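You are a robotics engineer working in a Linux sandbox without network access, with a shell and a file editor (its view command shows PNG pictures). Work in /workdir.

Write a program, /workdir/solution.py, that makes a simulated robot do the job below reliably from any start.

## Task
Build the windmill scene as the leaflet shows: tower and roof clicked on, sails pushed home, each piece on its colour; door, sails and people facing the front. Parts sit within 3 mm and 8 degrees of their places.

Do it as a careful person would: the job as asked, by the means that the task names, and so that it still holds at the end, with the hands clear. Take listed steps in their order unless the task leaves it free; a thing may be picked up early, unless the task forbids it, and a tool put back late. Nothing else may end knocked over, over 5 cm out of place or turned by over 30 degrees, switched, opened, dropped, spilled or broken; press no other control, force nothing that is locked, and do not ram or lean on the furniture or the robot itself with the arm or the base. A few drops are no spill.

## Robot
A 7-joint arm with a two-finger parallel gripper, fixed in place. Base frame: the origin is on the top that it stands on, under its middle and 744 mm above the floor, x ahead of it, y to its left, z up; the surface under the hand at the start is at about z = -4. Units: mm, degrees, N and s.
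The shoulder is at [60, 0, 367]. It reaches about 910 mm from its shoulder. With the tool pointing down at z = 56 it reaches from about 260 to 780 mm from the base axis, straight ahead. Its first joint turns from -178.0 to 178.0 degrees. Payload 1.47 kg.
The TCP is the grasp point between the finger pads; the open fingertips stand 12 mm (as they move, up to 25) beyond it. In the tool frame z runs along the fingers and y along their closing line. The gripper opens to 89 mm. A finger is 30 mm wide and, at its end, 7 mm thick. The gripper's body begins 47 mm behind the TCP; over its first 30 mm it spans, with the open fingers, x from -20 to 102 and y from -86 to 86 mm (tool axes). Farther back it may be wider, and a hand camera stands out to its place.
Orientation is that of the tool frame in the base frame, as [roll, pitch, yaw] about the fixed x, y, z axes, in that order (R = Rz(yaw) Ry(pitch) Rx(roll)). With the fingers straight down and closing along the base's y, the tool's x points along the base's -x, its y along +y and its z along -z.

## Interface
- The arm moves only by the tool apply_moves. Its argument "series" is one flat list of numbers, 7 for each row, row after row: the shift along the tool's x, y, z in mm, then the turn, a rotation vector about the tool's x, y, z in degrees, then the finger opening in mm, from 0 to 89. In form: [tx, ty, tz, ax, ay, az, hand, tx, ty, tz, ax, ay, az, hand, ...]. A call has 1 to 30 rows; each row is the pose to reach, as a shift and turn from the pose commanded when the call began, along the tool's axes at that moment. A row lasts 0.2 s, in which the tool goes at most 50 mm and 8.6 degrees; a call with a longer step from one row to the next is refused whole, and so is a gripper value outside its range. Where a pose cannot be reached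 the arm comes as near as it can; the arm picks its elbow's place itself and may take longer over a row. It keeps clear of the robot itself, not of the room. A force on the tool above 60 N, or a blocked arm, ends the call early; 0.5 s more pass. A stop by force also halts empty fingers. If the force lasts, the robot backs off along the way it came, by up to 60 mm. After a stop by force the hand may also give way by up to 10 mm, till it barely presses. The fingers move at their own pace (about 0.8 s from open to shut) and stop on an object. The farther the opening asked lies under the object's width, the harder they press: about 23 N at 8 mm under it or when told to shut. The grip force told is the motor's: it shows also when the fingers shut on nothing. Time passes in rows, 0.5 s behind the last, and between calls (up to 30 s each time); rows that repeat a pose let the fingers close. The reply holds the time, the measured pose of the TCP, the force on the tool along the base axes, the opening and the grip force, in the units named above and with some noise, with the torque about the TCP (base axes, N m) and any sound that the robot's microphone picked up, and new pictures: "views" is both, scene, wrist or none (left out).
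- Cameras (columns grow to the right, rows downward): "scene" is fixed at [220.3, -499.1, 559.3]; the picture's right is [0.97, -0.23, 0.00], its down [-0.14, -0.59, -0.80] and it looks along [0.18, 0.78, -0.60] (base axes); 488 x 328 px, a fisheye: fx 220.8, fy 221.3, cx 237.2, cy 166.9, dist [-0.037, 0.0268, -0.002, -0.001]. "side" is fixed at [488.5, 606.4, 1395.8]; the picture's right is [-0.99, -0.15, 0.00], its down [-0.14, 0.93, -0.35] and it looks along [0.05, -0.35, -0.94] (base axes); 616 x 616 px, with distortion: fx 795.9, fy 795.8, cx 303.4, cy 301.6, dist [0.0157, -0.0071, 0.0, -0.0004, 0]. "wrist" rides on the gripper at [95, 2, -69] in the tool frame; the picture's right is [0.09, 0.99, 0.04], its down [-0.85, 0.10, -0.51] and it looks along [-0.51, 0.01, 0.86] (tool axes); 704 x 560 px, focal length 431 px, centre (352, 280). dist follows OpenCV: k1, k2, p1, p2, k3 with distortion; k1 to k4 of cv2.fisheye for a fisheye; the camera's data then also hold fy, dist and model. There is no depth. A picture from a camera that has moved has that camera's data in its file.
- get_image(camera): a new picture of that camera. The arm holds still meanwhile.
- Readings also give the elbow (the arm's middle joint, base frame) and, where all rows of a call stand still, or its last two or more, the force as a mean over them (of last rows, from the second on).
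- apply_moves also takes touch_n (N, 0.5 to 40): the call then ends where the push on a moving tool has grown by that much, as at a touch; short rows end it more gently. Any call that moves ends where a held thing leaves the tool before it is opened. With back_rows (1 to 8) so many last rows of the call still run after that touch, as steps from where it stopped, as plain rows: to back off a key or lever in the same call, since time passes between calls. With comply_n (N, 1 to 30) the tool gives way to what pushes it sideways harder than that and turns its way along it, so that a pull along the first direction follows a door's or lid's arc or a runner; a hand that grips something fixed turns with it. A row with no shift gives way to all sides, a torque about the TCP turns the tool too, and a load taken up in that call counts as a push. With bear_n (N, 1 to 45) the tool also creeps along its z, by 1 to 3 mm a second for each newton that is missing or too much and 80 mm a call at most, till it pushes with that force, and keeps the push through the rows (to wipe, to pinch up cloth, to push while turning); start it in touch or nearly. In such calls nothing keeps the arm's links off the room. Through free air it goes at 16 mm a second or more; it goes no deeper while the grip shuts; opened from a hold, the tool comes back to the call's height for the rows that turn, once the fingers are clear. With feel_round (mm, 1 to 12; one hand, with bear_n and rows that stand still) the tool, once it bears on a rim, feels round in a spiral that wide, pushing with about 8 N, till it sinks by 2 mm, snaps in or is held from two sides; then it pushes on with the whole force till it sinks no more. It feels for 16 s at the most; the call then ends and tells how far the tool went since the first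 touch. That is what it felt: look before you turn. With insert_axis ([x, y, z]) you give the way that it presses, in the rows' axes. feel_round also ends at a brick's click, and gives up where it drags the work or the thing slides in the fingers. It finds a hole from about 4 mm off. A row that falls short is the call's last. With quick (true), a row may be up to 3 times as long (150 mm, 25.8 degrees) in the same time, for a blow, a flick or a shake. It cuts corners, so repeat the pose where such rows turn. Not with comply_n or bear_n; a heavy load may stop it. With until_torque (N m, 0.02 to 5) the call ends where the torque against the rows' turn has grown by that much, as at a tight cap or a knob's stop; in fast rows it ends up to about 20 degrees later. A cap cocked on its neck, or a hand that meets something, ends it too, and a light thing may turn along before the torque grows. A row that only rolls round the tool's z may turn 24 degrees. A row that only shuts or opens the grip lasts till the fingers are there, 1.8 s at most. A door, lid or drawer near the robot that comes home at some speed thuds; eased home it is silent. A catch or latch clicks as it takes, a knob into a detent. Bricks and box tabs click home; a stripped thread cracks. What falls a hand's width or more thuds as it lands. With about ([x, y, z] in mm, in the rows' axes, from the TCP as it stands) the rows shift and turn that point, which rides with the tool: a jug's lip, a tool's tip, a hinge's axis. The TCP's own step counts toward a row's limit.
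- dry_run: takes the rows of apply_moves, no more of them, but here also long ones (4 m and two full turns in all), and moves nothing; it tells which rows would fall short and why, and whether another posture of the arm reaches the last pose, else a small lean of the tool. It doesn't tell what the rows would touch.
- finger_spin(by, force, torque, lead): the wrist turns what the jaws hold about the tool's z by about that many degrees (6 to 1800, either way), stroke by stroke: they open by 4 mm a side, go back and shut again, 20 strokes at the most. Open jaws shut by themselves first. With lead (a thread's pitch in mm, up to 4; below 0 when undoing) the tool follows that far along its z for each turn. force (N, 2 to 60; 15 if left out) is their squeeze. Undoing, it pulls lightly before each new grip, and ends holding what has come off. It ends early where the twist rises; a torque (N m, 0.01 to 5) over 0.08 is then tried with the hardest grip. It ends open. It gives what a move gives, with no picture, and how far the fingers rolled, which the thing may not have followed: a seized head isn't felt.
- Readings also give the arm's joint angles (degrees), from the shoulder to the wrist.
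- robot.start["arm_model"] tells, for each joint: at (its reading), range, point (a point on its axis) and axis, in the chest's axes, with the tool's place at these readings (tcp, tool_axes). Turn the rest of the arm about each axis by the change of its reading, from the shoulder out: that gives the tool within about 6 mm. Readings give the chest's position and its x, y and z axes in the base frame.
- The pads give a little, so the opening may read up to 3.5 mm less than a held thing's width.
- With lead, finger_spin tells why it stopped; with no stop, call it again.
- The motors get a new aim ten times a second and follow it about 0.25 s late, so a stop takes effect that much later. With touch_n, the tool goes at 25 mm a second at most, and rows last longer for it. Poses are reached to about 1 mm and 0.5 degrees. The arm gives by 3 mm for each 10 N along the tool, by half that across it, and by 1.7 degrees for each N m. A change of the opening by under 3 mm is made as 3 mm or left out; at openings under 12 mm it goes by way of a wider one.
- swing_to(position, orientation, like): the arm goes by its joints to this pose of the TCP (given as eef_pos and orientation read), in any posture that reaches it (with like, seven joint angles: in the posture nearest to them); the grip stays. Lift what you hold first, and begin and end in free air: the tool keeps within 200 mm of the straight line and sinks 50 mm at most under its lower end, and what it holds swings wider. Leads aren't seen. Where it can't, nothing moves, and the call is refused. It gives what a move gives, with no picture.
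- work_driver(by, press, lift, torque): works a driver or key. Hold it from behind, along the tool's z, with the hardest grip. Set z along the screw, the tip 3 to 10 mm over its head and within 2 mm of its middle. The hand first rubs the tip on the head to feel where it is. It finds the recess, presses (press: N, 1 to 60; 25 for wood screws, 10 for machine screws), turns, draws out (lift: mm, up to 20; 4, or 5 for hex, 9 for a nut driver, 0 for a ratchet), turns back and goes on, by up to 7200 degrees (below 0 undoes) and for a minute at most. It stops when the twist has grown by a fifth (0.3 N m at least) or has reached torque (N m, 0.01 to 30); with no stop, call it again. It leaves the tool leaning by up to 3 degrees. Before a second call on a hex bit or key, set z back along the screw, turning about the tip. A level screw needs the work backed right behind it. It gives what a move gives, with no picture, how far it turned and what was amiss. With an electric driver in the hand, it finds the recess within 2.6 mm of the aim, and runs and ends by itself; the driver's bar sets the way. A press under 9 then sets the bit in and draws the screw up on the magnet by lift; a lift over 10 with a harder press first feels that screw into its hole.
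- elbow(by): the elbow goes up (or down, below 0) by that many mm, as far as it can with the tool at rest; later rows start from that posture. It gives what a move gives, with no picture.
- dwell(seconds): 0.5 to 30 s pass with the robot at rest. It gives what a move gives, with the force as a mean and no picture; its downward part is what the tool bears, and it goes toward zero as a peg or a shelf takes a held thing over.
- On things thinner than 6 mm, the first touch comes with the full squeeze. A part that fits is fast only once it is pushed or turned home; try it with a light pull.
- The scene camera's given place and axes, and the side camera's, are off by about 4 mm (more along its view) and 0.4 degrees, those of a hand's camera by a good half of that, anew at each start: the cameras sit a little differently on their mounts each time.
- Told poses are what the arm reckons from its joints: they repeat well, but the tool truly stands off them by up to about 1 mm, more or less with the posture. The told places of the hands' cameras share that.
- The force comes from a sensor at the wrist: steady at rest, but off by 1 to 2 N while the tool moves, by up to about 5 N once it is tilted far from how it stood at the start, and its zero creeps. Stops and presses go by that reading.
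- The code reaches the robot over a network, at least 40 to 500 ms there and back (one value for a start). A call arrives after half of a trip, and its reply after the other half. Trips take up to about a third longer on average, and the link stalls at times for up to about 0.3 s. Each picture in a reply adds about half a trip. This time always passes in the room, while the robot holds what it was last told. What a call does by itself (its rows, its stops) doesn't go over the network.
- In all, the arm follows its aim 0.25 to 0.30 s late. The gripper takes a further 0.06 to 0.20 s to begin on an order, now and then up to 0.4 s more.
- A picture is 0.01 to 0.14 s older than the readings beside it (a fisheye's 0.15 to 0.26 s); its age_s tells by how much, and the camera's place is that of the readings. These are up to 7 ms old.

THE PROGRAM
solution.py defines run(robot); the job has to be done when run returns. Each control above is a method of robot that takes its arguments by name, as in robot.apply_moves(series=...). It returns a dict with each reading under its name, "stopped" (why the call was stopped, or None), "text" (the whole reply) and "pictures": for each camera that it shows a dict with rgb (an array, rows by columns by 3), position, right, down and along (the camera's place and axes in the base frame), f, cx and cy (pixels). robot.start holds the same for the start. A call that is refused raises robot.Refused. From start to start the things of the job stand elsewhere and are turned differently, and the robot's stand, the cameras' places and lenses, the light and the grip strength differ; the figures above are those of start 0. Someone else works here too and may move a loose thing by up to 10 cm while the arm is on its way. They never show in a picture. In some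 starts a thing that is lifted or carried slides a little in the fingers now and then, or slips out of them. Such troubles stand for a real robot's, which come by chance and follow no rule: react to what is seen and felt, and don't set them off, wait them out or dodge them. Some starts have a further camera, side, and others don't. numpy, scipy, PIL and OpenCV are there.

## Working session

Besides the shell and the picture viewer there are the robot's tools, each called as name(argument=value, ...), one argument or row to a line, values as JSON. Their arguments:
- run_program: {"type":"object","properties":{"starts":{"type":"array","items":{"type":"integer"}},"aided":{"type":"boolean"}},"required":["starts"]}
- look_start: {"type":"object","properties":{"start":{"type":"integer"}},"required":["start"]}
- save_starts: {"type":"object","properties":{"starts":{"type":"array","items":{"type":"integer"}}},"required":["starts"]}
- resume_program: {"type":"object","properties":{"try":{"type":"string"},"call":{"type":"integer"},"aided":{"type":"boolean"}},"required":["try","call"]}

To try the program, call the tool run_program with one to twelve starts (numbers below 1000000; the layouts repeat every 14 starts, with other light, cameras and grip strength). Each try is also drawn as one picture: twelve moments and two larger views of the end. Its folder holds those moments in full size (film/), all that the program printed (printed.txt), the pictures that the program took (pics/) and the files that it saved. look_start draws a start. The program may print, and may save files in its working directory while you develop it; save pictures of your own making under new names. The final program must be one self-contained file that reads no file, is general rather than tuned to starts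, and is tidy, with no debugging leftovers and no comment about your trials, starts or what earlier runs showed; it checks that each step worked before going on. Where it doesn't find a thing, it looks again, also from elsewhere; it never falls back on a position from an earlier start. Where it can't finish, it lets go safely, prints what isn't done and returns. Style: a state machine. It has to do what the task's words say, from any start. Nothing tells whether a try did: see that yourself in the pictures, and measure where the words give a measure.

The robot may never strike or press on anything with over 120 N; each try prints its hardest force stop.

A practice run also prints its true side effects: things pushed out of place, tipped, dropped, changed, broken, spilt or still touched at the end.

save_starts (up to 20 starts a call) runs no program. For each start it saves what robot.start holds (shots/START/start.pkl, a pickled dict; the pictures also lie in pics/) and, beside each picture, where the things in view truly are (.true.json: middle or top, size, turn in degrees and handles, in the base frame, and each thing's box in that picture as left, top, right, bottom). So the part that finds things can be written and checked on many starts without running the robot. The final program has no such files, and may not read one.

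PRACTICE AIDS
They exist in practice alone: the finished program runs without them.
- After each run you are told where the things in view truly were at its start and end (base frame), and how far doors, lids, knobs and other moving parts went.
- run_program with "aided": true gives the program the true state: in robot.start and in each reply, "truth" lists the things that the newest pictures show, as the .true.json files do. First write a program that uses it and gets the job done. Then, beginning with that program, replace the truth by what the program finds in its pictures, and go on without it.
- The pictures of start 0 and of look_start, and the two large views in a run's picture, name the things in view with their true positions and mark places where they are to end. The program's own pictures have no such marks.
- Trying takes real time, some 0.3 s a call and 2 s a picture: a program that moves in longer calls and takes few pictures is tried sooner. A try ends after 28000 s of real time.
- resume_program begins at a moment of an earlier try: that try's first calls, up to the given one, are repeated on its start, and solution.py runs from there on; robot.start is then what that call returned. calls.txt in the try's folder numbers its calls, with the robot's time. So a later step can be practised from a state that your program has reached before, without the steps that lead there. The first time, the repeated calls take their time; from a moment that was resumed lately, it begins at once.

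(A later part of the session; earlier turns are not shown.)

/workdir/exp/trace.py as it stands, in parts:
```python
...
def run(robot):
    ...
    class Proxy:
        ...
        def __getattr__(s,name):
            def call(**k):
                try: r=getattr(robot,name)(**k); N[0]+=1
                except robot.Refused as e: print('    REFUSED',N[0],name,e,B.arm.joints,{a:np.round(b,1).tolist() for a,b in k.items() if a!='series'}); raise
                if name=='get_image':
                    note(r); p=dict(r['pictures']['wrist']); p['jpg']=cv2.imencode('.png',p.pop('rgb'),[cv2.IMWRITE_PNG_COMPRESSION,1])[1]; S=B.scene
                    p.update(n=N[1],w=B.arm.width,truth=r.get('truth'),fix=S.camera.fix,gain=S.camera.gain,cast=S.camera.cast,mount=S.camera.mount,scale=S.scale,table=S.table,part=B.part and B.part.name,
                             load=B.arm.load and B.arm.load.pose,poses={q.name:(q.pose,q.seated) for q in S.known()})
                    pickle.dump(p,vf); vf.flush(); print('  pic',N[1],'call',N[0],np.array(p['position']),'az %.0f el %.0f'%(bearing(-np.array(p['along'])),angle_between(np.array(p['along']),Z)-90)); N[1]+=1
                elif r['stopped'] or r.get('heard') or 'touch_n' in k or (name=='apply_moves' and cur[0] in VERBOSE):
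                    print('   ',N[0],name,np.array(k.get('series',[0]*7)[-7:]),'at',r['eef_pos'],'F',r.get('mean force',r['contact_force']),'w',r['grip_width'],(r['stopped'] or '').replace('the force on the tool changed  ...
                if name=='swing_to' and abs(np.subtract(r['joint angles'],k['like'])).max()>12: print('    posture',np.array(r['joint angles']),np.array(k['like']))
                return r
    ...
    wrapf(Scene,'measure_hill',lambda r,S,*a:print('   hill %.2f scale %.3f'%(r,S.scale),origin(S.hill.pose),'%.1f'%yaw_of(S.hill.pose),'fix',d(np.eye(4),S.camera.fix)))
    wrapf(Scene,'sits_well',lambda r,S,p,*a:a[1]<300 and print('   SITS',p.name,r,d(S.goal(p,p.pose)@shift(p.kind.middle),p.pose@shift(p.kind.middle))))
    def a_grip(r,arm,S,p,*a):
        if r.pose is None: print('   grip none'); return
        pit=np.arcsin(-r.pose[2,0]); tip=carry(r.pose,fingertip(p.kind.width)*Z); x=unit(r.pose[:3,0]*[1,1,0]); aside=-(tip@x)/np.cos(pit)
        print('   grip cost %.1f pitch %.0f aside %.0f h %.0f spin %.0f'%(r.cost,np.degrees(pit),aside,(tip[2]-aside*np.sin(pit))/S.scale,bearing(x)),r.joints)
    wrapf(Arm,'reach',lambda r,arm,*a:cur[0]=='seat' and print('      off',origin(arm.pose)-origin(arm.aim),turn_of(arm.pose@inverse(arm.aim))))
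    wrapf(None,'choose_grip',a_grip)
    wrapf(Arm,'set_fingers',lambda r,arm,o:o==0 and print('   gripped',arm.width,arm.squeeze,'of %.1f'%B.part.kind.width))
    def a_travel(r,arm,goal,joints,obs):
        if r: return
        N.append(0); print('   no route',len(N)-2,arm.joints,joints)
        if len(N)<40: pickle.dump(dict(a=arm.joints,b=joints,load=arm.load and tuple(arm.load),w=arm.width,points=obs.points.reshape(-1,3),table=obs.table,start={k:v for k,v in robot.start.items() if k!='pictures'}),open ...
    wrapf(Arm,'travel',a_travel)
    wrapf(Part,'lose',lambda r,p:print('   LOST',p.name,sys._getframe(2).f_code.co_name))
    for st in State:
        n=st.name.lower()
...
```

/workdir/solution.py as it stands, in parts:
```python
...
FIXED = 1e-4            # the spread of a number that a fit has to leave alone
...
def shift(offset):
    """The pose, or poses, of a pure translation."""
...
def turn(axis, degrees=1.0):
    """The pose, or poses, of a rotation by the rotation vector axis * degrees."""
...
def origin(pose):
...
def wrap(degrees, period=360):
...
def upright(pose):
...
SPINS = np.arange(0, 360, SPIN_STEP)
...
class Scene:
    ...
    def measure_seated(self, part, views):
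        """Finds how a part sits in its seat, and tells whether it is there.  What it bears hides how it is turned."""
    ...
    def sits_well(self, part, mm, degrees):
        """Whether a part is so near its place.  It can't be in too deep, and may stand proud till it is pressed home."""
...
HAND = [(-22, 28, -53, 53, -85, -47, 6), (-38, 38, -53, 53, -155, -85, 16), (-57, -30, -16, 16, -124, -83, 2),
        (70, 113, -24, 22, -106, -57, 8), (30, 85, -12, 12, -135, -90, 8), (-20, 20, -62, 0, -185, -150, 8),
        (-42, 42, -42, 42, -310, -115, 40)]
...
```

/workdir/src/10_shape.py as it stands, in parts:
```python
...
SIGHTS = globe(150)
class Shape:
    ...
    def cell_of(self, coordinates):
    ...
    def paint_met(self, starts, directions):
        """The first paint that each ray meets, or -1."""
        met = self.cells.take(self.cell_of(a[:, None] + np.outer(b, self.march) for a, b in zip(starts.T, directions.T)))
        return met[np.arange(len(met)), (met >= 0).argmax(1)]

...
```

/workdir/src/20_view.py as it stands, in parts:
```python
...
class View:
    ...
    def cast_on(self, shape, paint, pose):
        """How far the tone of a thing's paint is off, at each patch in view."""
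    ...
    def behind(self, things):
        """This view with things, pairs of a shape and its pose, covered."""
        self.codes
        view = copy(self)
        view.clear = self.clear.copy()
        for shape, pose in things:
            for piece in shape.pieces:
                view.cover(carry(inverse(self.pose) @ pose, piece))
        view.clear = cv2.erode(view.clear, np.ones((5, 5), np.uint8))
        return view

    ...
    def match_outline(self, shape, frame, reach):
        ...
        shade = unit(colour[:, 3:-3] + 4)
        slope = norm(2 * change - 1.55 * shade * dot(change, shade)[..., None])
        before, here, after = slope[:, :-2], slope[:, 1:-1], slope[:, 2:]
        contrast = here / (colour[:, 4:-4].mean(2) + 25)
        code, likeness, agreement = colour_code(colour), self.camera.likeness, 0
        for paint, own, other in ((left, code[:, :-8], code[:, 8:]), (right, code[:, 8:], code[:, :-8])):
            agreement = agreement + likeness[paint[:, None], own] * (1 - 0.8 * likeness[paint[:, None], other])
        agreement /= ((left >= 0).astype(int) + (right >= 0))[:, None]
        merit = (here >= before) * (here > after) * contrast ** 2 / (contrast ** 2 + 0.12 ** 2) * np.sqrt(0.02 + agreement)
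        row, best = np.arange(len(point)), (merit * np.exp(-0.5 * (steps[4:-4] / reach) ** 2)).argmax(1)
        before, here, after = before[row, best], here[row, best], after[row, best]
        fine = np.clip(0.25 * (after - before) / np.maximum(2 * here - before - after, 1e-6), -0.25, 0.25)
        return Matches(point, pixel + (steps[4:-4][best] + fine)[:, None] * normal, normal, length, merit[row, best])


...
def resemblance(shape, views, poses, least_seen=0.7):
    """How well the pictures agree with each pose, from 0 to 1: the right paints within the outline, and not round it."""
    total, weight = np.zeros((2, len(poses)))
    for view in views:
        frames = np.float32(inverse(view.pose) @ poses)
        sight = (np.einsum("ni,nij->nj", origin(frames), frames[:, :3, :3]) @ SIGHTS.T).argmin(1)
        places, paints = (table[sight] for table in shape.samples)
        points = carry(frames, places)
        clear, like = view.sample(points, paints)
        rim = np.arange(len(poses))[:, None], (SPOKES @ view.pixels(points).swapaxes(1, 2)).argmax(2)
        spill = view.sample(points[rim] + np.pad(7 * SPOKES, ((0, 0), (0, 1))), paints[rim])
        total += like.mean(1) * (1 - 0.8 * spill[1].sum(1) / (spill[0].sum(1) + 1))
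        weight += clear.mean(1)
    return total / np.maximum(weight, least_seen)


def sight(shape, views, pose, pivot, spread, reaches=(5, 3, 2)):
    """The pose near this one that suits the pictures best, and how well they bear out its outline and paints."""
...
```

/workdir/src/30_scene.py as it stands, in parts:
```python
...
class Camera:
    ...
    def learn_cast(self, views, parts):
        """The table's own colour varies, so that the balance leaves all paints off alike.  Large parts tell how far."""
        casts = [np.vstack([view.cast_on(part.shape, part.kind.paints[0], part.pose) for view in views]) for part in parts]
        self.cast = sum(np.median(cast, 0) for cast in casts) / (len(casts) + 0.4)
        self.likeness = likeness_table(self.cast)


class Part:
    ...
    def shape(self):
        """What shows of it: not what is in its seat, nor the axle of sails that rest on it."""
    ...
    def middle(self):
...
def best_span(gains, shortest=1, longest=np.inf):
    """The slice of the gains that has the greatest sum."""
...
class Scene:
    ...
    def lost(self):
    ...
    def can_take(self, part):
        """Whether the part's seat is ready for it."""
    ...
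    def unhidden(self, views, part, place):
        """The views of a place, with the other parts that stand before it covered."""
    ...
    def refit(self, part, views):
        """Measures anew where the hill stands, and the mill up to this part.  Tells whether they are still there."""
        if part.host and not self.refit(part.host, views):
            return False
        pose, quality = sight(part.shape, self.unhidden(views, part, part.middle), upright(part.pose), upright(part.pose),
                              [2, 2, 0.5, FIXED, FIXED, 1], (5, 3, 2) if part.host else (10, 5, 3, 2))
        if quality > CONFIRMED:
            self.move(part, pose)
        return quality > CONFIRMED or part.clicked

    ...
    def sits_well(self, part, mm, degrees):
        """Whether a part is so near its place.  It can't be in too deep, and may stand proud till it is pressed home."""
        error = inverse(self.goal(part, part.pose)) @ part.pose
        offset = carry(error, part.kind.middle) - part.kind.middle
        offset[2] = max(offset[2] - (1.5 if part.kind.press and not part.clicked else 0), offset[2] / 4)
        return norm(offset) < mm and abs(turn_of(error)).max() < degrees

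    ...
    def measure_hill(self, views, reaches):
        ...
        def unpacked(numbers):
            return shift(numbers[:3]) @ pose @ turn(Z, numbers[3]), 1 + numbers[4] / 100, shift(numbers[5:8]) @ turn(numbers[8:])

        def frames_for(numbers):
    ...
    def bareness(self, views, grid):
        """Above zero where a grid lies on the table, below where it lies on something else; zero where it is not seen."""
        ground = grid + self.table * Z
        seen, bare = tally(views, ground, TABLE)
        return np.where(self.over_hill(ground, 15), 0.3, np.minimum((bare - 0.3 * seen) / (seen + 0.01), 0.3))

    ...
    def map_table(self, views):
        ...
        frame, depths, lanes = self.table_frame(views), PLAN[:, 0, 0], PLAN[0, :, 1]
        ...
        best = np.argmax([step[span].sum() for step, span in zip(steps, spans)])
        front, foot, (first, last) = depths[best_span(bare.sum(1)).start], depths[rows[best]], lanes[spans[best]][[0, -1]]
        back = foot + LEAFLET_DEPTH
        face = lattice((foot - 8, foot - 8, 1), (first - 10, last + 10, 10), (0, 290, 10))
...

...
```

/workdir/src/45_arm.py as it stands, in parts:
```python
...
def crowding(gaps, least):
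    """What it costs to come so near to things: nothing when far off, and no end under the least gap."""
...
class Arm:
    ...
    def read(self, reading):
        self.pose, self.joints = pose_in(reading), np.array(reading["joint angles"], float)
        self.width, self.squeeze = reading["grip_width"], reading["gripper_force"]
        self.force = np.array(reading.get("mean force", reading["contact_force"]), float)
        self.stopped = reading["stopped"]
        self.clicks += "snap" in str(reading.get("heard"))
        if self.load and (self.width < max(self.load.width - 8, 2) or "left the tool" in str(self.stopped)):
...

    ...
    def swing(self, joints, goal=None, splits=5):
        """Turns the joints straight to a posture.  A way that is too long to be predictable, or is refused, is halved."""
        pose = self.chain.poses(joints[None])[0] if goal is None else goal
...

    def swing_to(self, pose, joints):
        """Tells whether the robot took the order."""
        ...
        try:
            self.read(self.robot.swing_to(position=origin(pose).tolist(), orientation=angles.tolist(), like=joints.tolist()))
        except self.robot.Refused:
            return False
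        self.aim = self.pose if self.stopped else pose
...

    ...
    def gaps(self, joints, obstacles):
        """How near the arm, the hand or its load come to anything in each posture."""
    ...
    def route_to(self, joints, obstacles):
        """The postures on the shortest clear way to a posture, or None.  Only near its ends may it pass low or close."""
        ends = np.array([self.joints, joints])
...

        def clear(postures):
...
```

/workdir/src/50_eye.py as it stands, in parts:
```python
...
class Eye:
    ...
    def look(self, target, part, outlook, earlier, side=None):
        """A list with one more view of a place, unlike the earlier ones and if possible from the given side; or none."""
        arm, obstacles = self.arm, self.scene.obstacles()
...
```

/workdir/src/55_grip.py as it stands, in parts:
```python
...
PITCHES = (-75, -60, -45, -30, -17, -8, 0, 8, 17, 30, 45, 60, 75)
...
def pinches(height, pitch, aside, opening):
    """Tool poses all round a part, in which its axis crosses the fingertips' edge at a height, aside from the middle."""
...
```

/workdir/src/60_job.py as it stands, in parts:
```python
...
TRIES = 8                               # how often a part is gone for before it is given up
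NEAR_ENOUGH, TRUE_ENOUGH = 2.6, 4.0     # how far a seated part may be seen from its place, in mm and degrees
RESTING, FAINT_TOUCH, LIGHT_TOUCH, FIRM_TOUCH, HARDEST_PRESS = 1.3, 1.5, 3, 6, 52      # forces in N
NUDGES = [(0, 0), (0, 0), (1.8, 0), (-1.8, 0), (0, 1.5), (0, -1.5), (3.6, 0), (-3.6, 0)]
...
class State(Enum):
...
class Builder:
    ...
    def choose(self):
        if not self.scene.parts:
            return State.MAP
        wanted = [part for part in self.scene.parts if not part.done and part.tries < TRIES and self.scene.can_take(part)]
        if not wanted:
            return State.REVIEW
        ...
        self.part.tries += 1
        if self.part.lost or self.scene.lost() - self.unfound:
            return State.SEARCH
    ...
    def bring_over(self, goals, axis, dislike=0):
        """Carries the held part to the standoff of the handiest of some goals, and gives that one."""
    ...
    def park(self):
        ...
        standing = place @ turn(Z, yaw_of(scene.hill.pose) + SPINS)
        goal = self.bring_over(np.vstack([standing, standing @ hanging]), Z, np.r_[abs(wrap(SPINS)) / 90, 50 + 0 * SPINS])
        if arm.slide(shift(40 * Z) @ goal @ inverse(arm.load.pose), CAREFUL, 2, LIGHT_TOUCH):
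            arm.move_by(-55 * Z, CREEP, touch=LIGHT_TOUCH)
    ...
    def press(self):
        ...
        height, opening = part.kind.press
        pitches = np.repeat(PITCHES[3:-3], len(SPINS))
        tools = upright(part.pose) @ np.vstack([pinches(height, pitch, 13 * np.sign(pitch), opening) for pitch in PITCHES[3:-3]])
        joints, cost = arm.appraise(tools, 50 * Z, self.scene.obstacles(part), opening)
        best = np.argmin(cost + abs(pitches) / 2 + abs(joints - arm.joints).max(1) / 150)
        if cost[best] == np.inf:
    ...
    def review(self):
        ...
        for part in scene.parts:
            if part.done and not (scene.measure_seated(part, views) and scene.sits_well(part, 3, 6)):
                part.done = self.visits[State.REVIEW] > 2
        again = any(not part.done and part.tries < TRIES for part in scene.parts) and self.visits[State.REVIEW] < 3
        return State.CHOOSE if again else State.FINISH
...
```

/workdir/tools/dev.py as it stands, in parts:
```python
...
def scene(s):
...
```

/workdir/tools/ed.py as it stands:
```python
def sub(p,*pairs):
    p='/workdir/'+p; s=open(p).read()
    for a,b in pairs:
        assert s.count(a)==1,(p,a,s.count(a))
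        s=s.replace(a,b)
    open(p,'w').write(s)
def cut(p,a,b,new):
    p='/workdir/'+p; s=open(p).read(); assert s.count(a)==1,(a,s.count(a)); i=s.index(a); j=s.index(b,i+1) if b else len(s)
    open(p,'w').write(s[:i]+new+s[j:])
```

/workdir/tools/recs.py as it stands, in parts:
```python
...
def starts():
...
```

```bash
cd /workdir && cat src/40_body.py src/55_grip.py; grep -n '.\{121,\}' src/*.py | cut -d: -f1,2 | tr '\n' ' '
```

```text
# ---------------------------------------------------------------- the robot's body

WIDE_OPEN = 89
FAR = 30                # gaps beyond this count alike

# Boxes are rows of (x from, x to, y from, y to, z from, z to, radius of the edges) in their link's frame.
HAND = [(-22, 28, -53, 53, -85, -47, 6), (-38, 38, -53, 53, -155, -85, 16), (-57, -30, -16, 16, -124, -83, 2),
        (70, 113, -24, 22, -106, -57, 8), (30, 85, -12, 12, -135, -90, 8), (-20, 20, -62, 0, -185, -150, 8),
        (-42, 42, -42, 42, -310, -115, 40)]
UPPER_ARM = [(-60, 60, -60, 60, -300, 0, 58), (-10, 110, -100, 100, -60, 60, 55)]
FOREARM = [(-50, 50, -75, 116, -60, 50, 35), (-50, 50, -50, 116, -330, 0, 45)]
WRIST = [(-120, 50, -70, 60, -50, 50, 45)]


def fingertip(opening):
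    """How far the fingertips stand beyond the TCP: the fingers swing on links of 55 mm."""
    return np.sqrt(55 ** 2 - (opening / 2 - 8.9) ** 2) - 30.5


def finger_boxes(opening):
    inner, tip = opening / 2, fingertip(opening)
    spans = [(0, 7.5, -10, 0), (0, 14.5, -45, -10), (2, 25, -58, -36), (min(0, 8.5 - opening / 4), 41, -100, -52)]
    return [(-16, 16, *sorted((side * (inner + a), side * (inner + b))), tip + back, tip + front, 2)
            for side in (-1, 1) for a, b, back, front in spans]


def box_gaps(points, boxes):
    """Distances of points from boxes, negative inside."""
    radius = boxes[..., 6]
    beyond = np.maximum(boxes[..., 0:6:2] - points, points - boxes[..., 1:6:2]) + radius[..., None]
    outside = np.maximum(beyond, 0)
    return np.sqrt(np.einsum("...i,...i", outside, outside)) - radius


def lowest(poses, boxes):
    """How low some boxes reach in each pose of their frame."""
    boxes = np.asarray(boxes)
    core = boxes[:, :6].reshape(-1, 3, 2) + boxes[:, 6, None, None] * [1, -1]
    return ((poses[:, None, 2, :3, None] * core).min(3).sum(2) - boxes[:, 6]).min(1) + poses[:, 2, 3]


def box_corners(box):
    return np.array(list(product(box[0:2], box[2:4], box[4:6])), float)


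def column(middle, radius, top):
    angle, height = lattice((0, 360, 700 / radius), (0, top, 14)).T
    return np.add(middle, radius * heading(angle) + height[:, None] * Z)


# The robot's own stand: its plate, the foot under it and the mast behind.
PLATE = (-145, 144, -131, 226, 76, 104)
STAND = np.vstack([lattice((*PLATE[0:2], 9), (*PLATE[2:4], 9), (*PLATE[4:6], 28)),
                   column((0, 0, 0), 116, 76), column((-108, 178, 0), 45, 900)])


class Obstacles:
    """Points that the robot has to keep clear of, in bundles of neighbours, and the table top."""

    def __init__(self, points, table):
        points = np.resize(np.float32(points), (1, 2 ** int(np.ceil(np.log2(len(points)))), 3))
        while points.shape[1] > 32:
            widest = np.ptp(points, axis=1).argmax(1)
            order = np.take_along_axis(points, widest[:, None, None], 2).argsort(1)
            points = np.take_along_axis(points, order, 1).reshape(2 * len(points), -1, 3)
        self.points, self.table = points, table
        self.middles = (points.max(1) + points.min(1)) / 2
        self.radii = norm(points - self.middles[:, None]).max(1)

    def gaps(self, poses, boxes):
        """How near a link's boxes come to anything, for each of the link's poses."""
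        poses, boxes = np.float32(poses), np.float32(boxes)
        if len(poses) > 100:
            return np.concatenate([self.gaps(some, boxes) for some in np.array_split(poses, 2)])
        gaps = np.minimum(lowest(poses, boxes) - self.table, FAR)
        axes, places = poses[:, :3, :3], origin(poses)[:, None]
        middles = (self.middles - places) @ axes
        whole = np.where([1, 0, 1, 0, 1, 0, 1], boxes.min(0), boxes.max(0))
        pose, bundle = np.nonzero(box_gaps(middles, whole) - self.radii < gaps[:, None])
        rough = box_gaps(middles[pose, bundle][:, None], boxes)
        np.minimum.at(gaps, pose, rough.min(1) + self.radii[bundle])
        pair, box = np.nonzero(rough - self.radii[bundle, None] < gaps[pose, None])
        pose, bundle = pose[pair], bundle[pair]
        fine = box_gaps((self.points[bundle] - places[pose]) @ axes[pose], boxes[box, None])
        np.minimum.at(gaps, pose, fine.min(1))
        return gaps


def pose_in(reading):
    pose = shift(reading["eef_pos"])
    pose[:3, :3] = Rotation.from_euler("xyz", reading["orientation"], degrees=True).as_matrix()
    return pose


class Chain:
    """The arm's joints.  Every method takes and gives many postures or poses at once."""

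    def __init__(self, start):
        model = start["arm_model"]
        self.at, self.limits = np.array(model["at"]), np.array(model["range"]).T
        self.shoulder = np.add(model["point"][0], start["chest position"])
        self.points = np.add(model["point"], start["chest position"])
        self.axes = unit(model["axis"])
        self.crosses = np.cross(np.eye(3), self.axes[:, None])
        self.tool = pose_in(start)
        self.links = [(joint, self.frame(*axes), boxes) for joint, axes, boxes in
                      [(2, (2, 3, 2), UPPER_ARM), (4, (5, 5, 4), FOREARM), (5, (5, 5, 6), WRIST)]]

    def frame(self, point, y, z):
        frame = shift(self.points[point])
        frame[:3, :3] = np.stack([np.cross(self.axes[y], self.axes[z]), self.axes[y], self.axes[z]], 1)
        return frame

    def motions(self, joints):
        """How each link is moved from where it is at the start."""
        angle = np.radians(joints - self.at)[..., None, None]
        own = np.tile(np.eye(4), angle.shape)
        own[..., :3, :3] += np.sin(angle) * self.crosses + (1 - np.cos(angle)) * (self.crosses @ self.crosses)
        own[..., :3, 3] = self.points - np.einsum("njab,jb->nja", own[..., :3, :3], self.points)
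        for joint in range(1, 7):
            own[:, joint] = own[:, joint - 1] @ own[:, joint]
        return own

    def poses(self, joints):
        return self.motions(joints)[:, 6] @ self.tool

    def jacobians(self, joints):
        """The tool's poses, and how the joints move it; 5 mm count as much as a degree."""
        motions = self.motions(joints)
        tool = motions[:, 6] @ self.tool
        axes = np.einsum("njab,jb->nja", motions[..., :3, :3], self.axes)
        points = np.einsum("njab,jb->nja", motions[..., :3, :3], self.points) + origin(motions)
        sweep = np.radians(np.cross(axes, origin(tool)[:, None] - points)) / 5
        return tool, np.concatenate([sweep, axes], 2).swapaxes(1, 2)

    def plain_postures(self, goals):
        """First guesses: the arm in one plane, elbow up, with its last joint turned to suit."""
        joints = np.tile([0.0, 10, 0, 115, 0, 45, 0], (len(goals), 1))
        joints[:, 0] = bearing(origin(goals) - 150 * goals[:, :3, 2] - self.shoulder)
        tool = self.poses(joints)
        tool = swivel(tool[:, :3, 2], goals[:, :3, 2]) @ tool
        joints[:, 6] = turn_of(inverse(tool) @ goals)[:, 2]
        return joints

    def solve(self, goals, like=None, rounds=20):
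        """Postures that come as near as they can to the goals, and how awkward each is (infinite if short)."""
        joints = self.plain_postures(goals) if like is None else np.array(like, float)
        for left in range(rounds, -1, -1):
            tool, jacobian = self.jacobians(joints)
            error = np.hstack([(origin(goals) - origin(tool)) / 5, turn_of(goals @ inverse(tool))])
            square = jacobian @ jacobian.swapaxes(1, 2)
            if left:
                wish = -joints * [0, 0, 0.5, 0, 0.25, 0, 0]
                wish[:, 6] = np.clip(joints[:, 6], -155, 155) - joints[:, 6]
                wish *= like is None and left > 4
                rest = error - np.einsum("nij,nj->ni", jacobian, wish)
                step = wish + (np.linalg.solve(square + 2e-3 * np.eye(6), rest[..., None]) * jacobian).sum(1)
                joints += step / np.maximum(1, abs(step).max(1, keepdims=True) / 20)
                if like is None:
                    joints[:, 6] = wrap(joints[:, 6])
                joints[:, 3] = np.maximum(joints[:, 3], 27)
        slack = np.minimum(joints - self.limits[0], self.limits[1] - joints).min(1)
        agility = np.sqrt(abs(np.linalg.eigvalsh(square)[:, 0]))
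        strain = (8 / np.maximum(slack, 1)) ** 2 + (0.1 / (agility + 1e-3)) ** 2 + (joints[:, 2] / 60) ** 2
        return joints, np.where((norm(error) < 0.15) & (slack > 3), strain, np.inf)

    def gaps(self, joints, obstacles):
        """How near the arm's links come to anything in each posture."""
        motions = self.motions(joints)
        return np.min([obstacles.gaps(motions[:, joint] @ frame, boxes) for joint, frame, boxes in self.links], 0)

# ---------------------------------------------------------------- gripping

STANDOFF = 90           # the length of the straight way to a part or its place, and back
PLAY = 12               # how much wider than a part the fingers open
PITCHES = (-75, -60, -45, -30, -17, -8, 0, 8, 17, 30, 45, 60, 75)

Grip = namedtuple("Grip", "cost pose joints")       # the tool's pose in the part's frame


def pinches(height, pitch, aside, opening):
    """Tool poses all round a part, in which its axis crosses the fingertips' edge at a height, aside from the middle."""
    return shift(height * Z) @ turn(Z, SPINS) @ turn(Y, pitch) @ turn(X, 180) @ shift([-aside, 0, -fingertip(opening)])


def grip_styles(kind):
    """The ways to hold a part, best first: each is a dislike, tool poses all round it, and what is amiss with each."""
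    styles, askew = [], abs(wrap(SPINS, 180))
    for (rank, (height, leeway)), pitch in product(enumerate(kind.holds), PITCHES):
        amiss = np.where(askew > leeway, np.inf, 0.3 * askew / leeway * (len(kind.marks) > 0))
        deepest = 15 * np.sin(np.radians(pitch))
        for aside in [deepest] + [edge for edge in (-9, 0, 9) if abs(edge - deepest) > 4.5]:
            dislike = 1.5 * rank + abs(aside - deepest) / 12 + ((pitch - 3) / 45) ** 2
            styles.append((dislike, pinches(height, pitch, aside, kind.width), amiss))
    return sorted(styles, key=lambda style: style[0])


def choose_grip(arm, scene, part, lift, goal, period, random):
    """The best grip that suits both where a part is and its goal, which may be turned by any number of periods."""
    kind, obstacles = part.kind, scene.obstacles(part)
    itself, best = Obstacles(kind.hull, -np.inf), Grip(np.inf, None, None)
    for dislike, poses, amiss in grip_styles(kind):
        if dislike + 0.5 > best.cost:
            break
        cost = dislike + amiss + crowding(itself.gaps(poses, HAND), 2) + (part.tries > 2) * 2 * random.random(len(SPINS))
        cost[itself.gaps(poses, finger_boxes(kind.width + 6)) < 0.5] = np.inf
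        if cost.min() < best.cost:
            putting = arm.appraise(goal @ poses, rotate(goal, STANDOFF * Z), obstacles, kind.width + PLAY)[1]
            putting += leaning(goal @ poses)
            cost += np.resize(putting.reshape(-1, period // SPIN_STEP).min(0), len(SPINS))
        if cost.min() < best.cost:
            joints, taking = arm.appraise(part.pose @ poses, lift, obstacles, kind.width + PLAY)
            cost += taking + (rotate(part.pose @ poses, Y) @ unit(lift) / 0.15) ** 2
            best = min(best, Grip(cost.min(), poses[cost.argmin()], joints[cost.argmin()]), key=lambda grip: grip.cost)
    return best
src/10_shape.py:129 src/20_view.py:108 src/20_view.py:148 src/30_scene.py:33 src/30_scene.py:265 src/30_scene.py:282 src/30_scene.py:316 src/30_scene.py:329 src/30_scene.py:357 src/45_arm.py:116 src/45_arm.py:132 src/45_arm.py:185 src/50_eye.py:59 src/55_grip.py:12 src/55_grip.py:35 src/60_job.py:77 src/60_job.py:220 src/60_job.py:338 
```

```bash
cd /workdir && python - <<'E'
import sys; sys.path.insert(0,'tools')
from ed import *
sub('src/10_shape.py',('''        met = self.cells.take(self.cell_of(a[:, None] + np.outer(b, self.march) for a, b in zip(starts.T, directions.T)))
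''','''        rays = [start[:, None] + np.outer(way, self.march) for start, way in zip(starts.T, directions.T)]
        met = self.cells.take(self.cell_of(rays))
'''))
sub('src/20_view.py',('''        self.codes
        view = copy(self)
        view.clear = self.clear.copy()
''','''        view = copy(self)
        view.codes, view.clear = self.codes, self.clear.copy()
'''),
('''        merit = (here >= before) * (here > after) * contrast ** 2 / (contrast ** 2 + 0.12 ** 2) * np.sqrt(0.02 + agreement)
''','''        peak = (here >= before) & (here > after)
        merit = peak * contrast ** 2 / (contrast ** 2 + 0.12 ** 2) * np.sqrt(0.02 + agreement)
'''),
('"""How well the pictures agree with each pose, from 0 to 1: the right paints within the outline, and not round it."""','"""How well the pictures suit each pose, from 0 to 1: the right paints within the outline, and not round it."""'),
('''        sight = (np.einsum("ni,nij->nj", origin(frames), frames[:, :3, :3]) @ SIGHTS.T).argmin(1)
        places, paints = (table[sight] for table in shape.samples)''','''        nearest = (np.einsum("ni,nij->nj", origin(frames), frames[:, :3, :3]) @ SIGHTS.T).argmin(1)
        places, paints = (table[nearest] for table in shape.samples)'''))
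sub('src/30_scene.py',
('''        casts = [np.vstack([view.cast_on(part.shape, part.kind.paints[0], part.pose) for view in views]) for part in parts]
''','''        casts = [np.vstack([view.cast_on(part.shape, part.kind.paints[0], part.pose) for view in views])
                 for part in parts]
'''),
('''        pose, quality = sight(part.shape, self.unhidden(views, part, part.middle), upright(part.pose), upright(part.pose),
                              [2, 2, 0.5, FIXED, FIXED, 1], (5, 3, 2) if part.host else (10, 5, 3, 2))
''','''        views, pose = self.unhidden(views, part, part.middle), upright(part.pose)
        reaches = (5, 3, 2) if part.host else (10, 5, 3, 2)
        pose, quality = sight(part.shape, views, pose, pose, [2, 2, 0.5, FIXED, FIXED, 1], reaches)
'''),
('''"""Whether a part is so near its place.  It can't be in too deep, and may stand proud till it is pressed home."""''','''"""Whether a part is so near its place.  It can't be in too deep, and may stand proud till it is pressed."""'''),
('''            return shift(numbers[:3]) @ pose @ turn(Z, numbers[3]), 1 + numbers[4] / 100, shift(numbers[5:8]) @ turn(numbers[8:])
''','''            hill = shift(numbers[:3]) @ pose @ turn(Z, numbers[3])
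            return hill, 1 + numbers[4] / 100, shift(numbers[5:8]) @ turn(numbers[8:])
'''),
('"""Above zero where a grid lies on the table, below where it lies on something else; zero where it is not seen."""','"""Above zero where a grid lies on the table, below where it lies on something else, zero where unseen."""'),
('''        front, foot, (first, last) = depths[best_span(bare.sum(1)).start], depths[rows[best]], lanes[spans[best]][[0, -1]]
''','''        front, foot = depths[best_span(bare.sum(1)).start], depths[rows[best]]
        first, last = lanes[spans[best]][[0, -1]]
'''))
sub('src/45_arm.py',
('"""Turns the joints straight to a posture.  A way that is too long to be predictable, or is refused, is halved."""','"""Turns the joints straight to a posture.  A way that is too long to foresee, or is refused, is halved."""'),
('''            self.read(self.robot.swing_to(position=origin(pose).tolist(), orientation=angles.tolist(), like=joints.tolist()))
''','''            self.read(self.robot.swing_to(position=origin(pose).tolist(), orientation=angles.tolist(),
                                          like=joints.tolist()))
'''),
('"""The postures on the shortest clear way to a posture, or None.  Only near its ends may it pass low or close."""','"""The postures on the shortest clear way to a posture, or None.  It passes low or close only at its ends."""'))
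sub('src/50_eye.py',('"""A list with one more view of a place, unlike the earlier ones and if possible from the given side; or none."""','"""A list of one more view of a place, unlike the earlier ones and best from the given side; or of none."""'))
sub('src/55_grip.py',('''"""Tool poses all round a part, in which its axis crosses the fingertips' edge at a height, aside from the middle."""''','''"""Tool poses all round a part, whose axis crosses the fingertips' edge at a height, so far aside its middle."""'''),
('''        cost = dislike + amiss + crowding(itself.gaps(poses, HAND), 2) + (part.tries > 2) * 2 * random.random(len(SPINS))
''','''        cost = dislike + amiss + crowding(itself.gaps(poses, HAND), 2)
        if part.tries > 2:
            cost += 2 * random.random(len(SPINS))
'''))
sub('src/60_job.py',('''        if not self.scene.parts:
            return State.MAP
        wanted = [part for part in self.scene.parts if not part.done and part.tries < TRIES and self.scene.can_take(part)]
''','''        scene = self.scene
        if not scene.parts:
            return State.MAP
        wanted = [part for part in scene.parts if not part.done and part.tries < TRIES and scene.can_take(part)]
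'''),('self.part.lost or self.scene.lost() - self.unfound','self.part.lost or scene.lost() - self.unfound'),
('''        goal = self.bring_over(np.vstack([standing, standing @ hanging]), Z, np.r_[abs(wrap(SPINS)) / 90, 50 + 0 * SPINS])
''','''        dislike = np.r_[abs(wrap(SPINS)) / 90, np.full(len(SPINS), 50)]
        goal = self.bring_over(np.vstack([standing, standing @ hanging]), Z, dislike)
'''),
('''        pitches = np.repeat(PITCHES[3:-3], len(SPINS))
        tools = upright(part.pose) @ np.vstack([pinches(height, pitch, 13 * np.sign(pitch), opening) for pitch in PITCHES[3:-3]])
''','''        pitches = np.array([pitch for pitch in PITCHES if abs(pitch) <= 30])
        tools = np.vstack([upright(part.pose) @ pinches(height, p, 13 * np.sign(p), opening) for p in pitches])
'''),('cost + abs(pitches) / 2 +','cost + abs(pitches).repeat(len(SPINS)) / 2 +'))
E
grep -n '.\{121,\}' src/*.py; ./build.sh final; cat build.sh; python - <<'E'
import ast,re,collections
s=open('/workdir/solution.py').read(); t=ast.parse(s)
names=[n.name for n in ast.walk(t) if isinstance(n,(ast.FunctionDef,ast.ClassDef))]+[x.id for n in t.body if isinstance(n,ast.Assign) for tg in n.targets for x in ast.walk(tg) if isinstance(x,ast.Name)]
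print([n for n in set(names) if len(re.findall(r'\b'+n+r'\b',s))<2])
at=collections.Counter((n.attr,type(n.ctx).__name__) for n in ast.walk(t) if isinstance(n,ast.Attribute))
print([a for a,c in at if c=='Store' and (a,'Load') not in at])
E
grep -n -i -E "truth|debug|trial|TODO|open\(|print\(" solution.py
```

```text
2056 solution.py
#!/bin/sh
cd /workdir
if [ "$1" = final ]; then cat src/*.py > solution.py; else cat src/*.py exp/trace.py > solution.py; fi
python -m py_compile solution.py && (python -m pyflakes solution.py 2>/dev/null; wc -l solution.py)
['trim', 'check', 'choose', 'park', 'recover', 'inspect', 'review']
['squeeze']
1676:                print(f"{state.name.lower()}: {setback}")
2049:            print(f"finish: {setback}")
2051:        print(f"Not done: {', '.join(undone)}." if undone else "The scene is built.")
```

```bash
cd /workdir && python - <<'E'
import sys; sys.path.insert(0,'tools')
from ed import *
sub('src/45_arm.py',('''        self.width, self.squeeze = reading["grip_width"], reading["gripper_force"]
''','''        self.width, self.stopped = reading["grip_width"], reading["stopped"]
'''),('''        self.stopped = reading["stopped"]
''',''))
sub('exp/trace.py',('arm.width,arm.squeeze,','arm.width,'))
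sub('src/60_job.py',('''            if part.done and not (scene.measure_seated(part, views) and scene.sits_well(part, 3, 6)):
                part.done = self.visits[State.REVIEW] > 2
''','''            part.done = part.done and scene.measure_seated(part, views) and scene.sits_well(part, *STILL_GOOD)
'''),
('''NEAR_ENOUGH, TRUE_ENOUGH = 2.6, 4.0     # how far a seated part may be seen from its place, in mm and degrees
''','''NEAR_ENOUGH, TRUE_ENOUGH = 2.6, 4.0     # how far a part just seated may be seen from its place, in mm and degrees
STILL_GOOD = 3.0, 6.0                   # the same, in the last look over the scene
'''))
E
./build.sh final; grep -n '.\{121,\}' solution.py; df -h /workdir | tail -1; du -sh runs
```

```text
2055 solution.py
/dev/vda        252G   12G   70G  14% /
9.7G	runs
```

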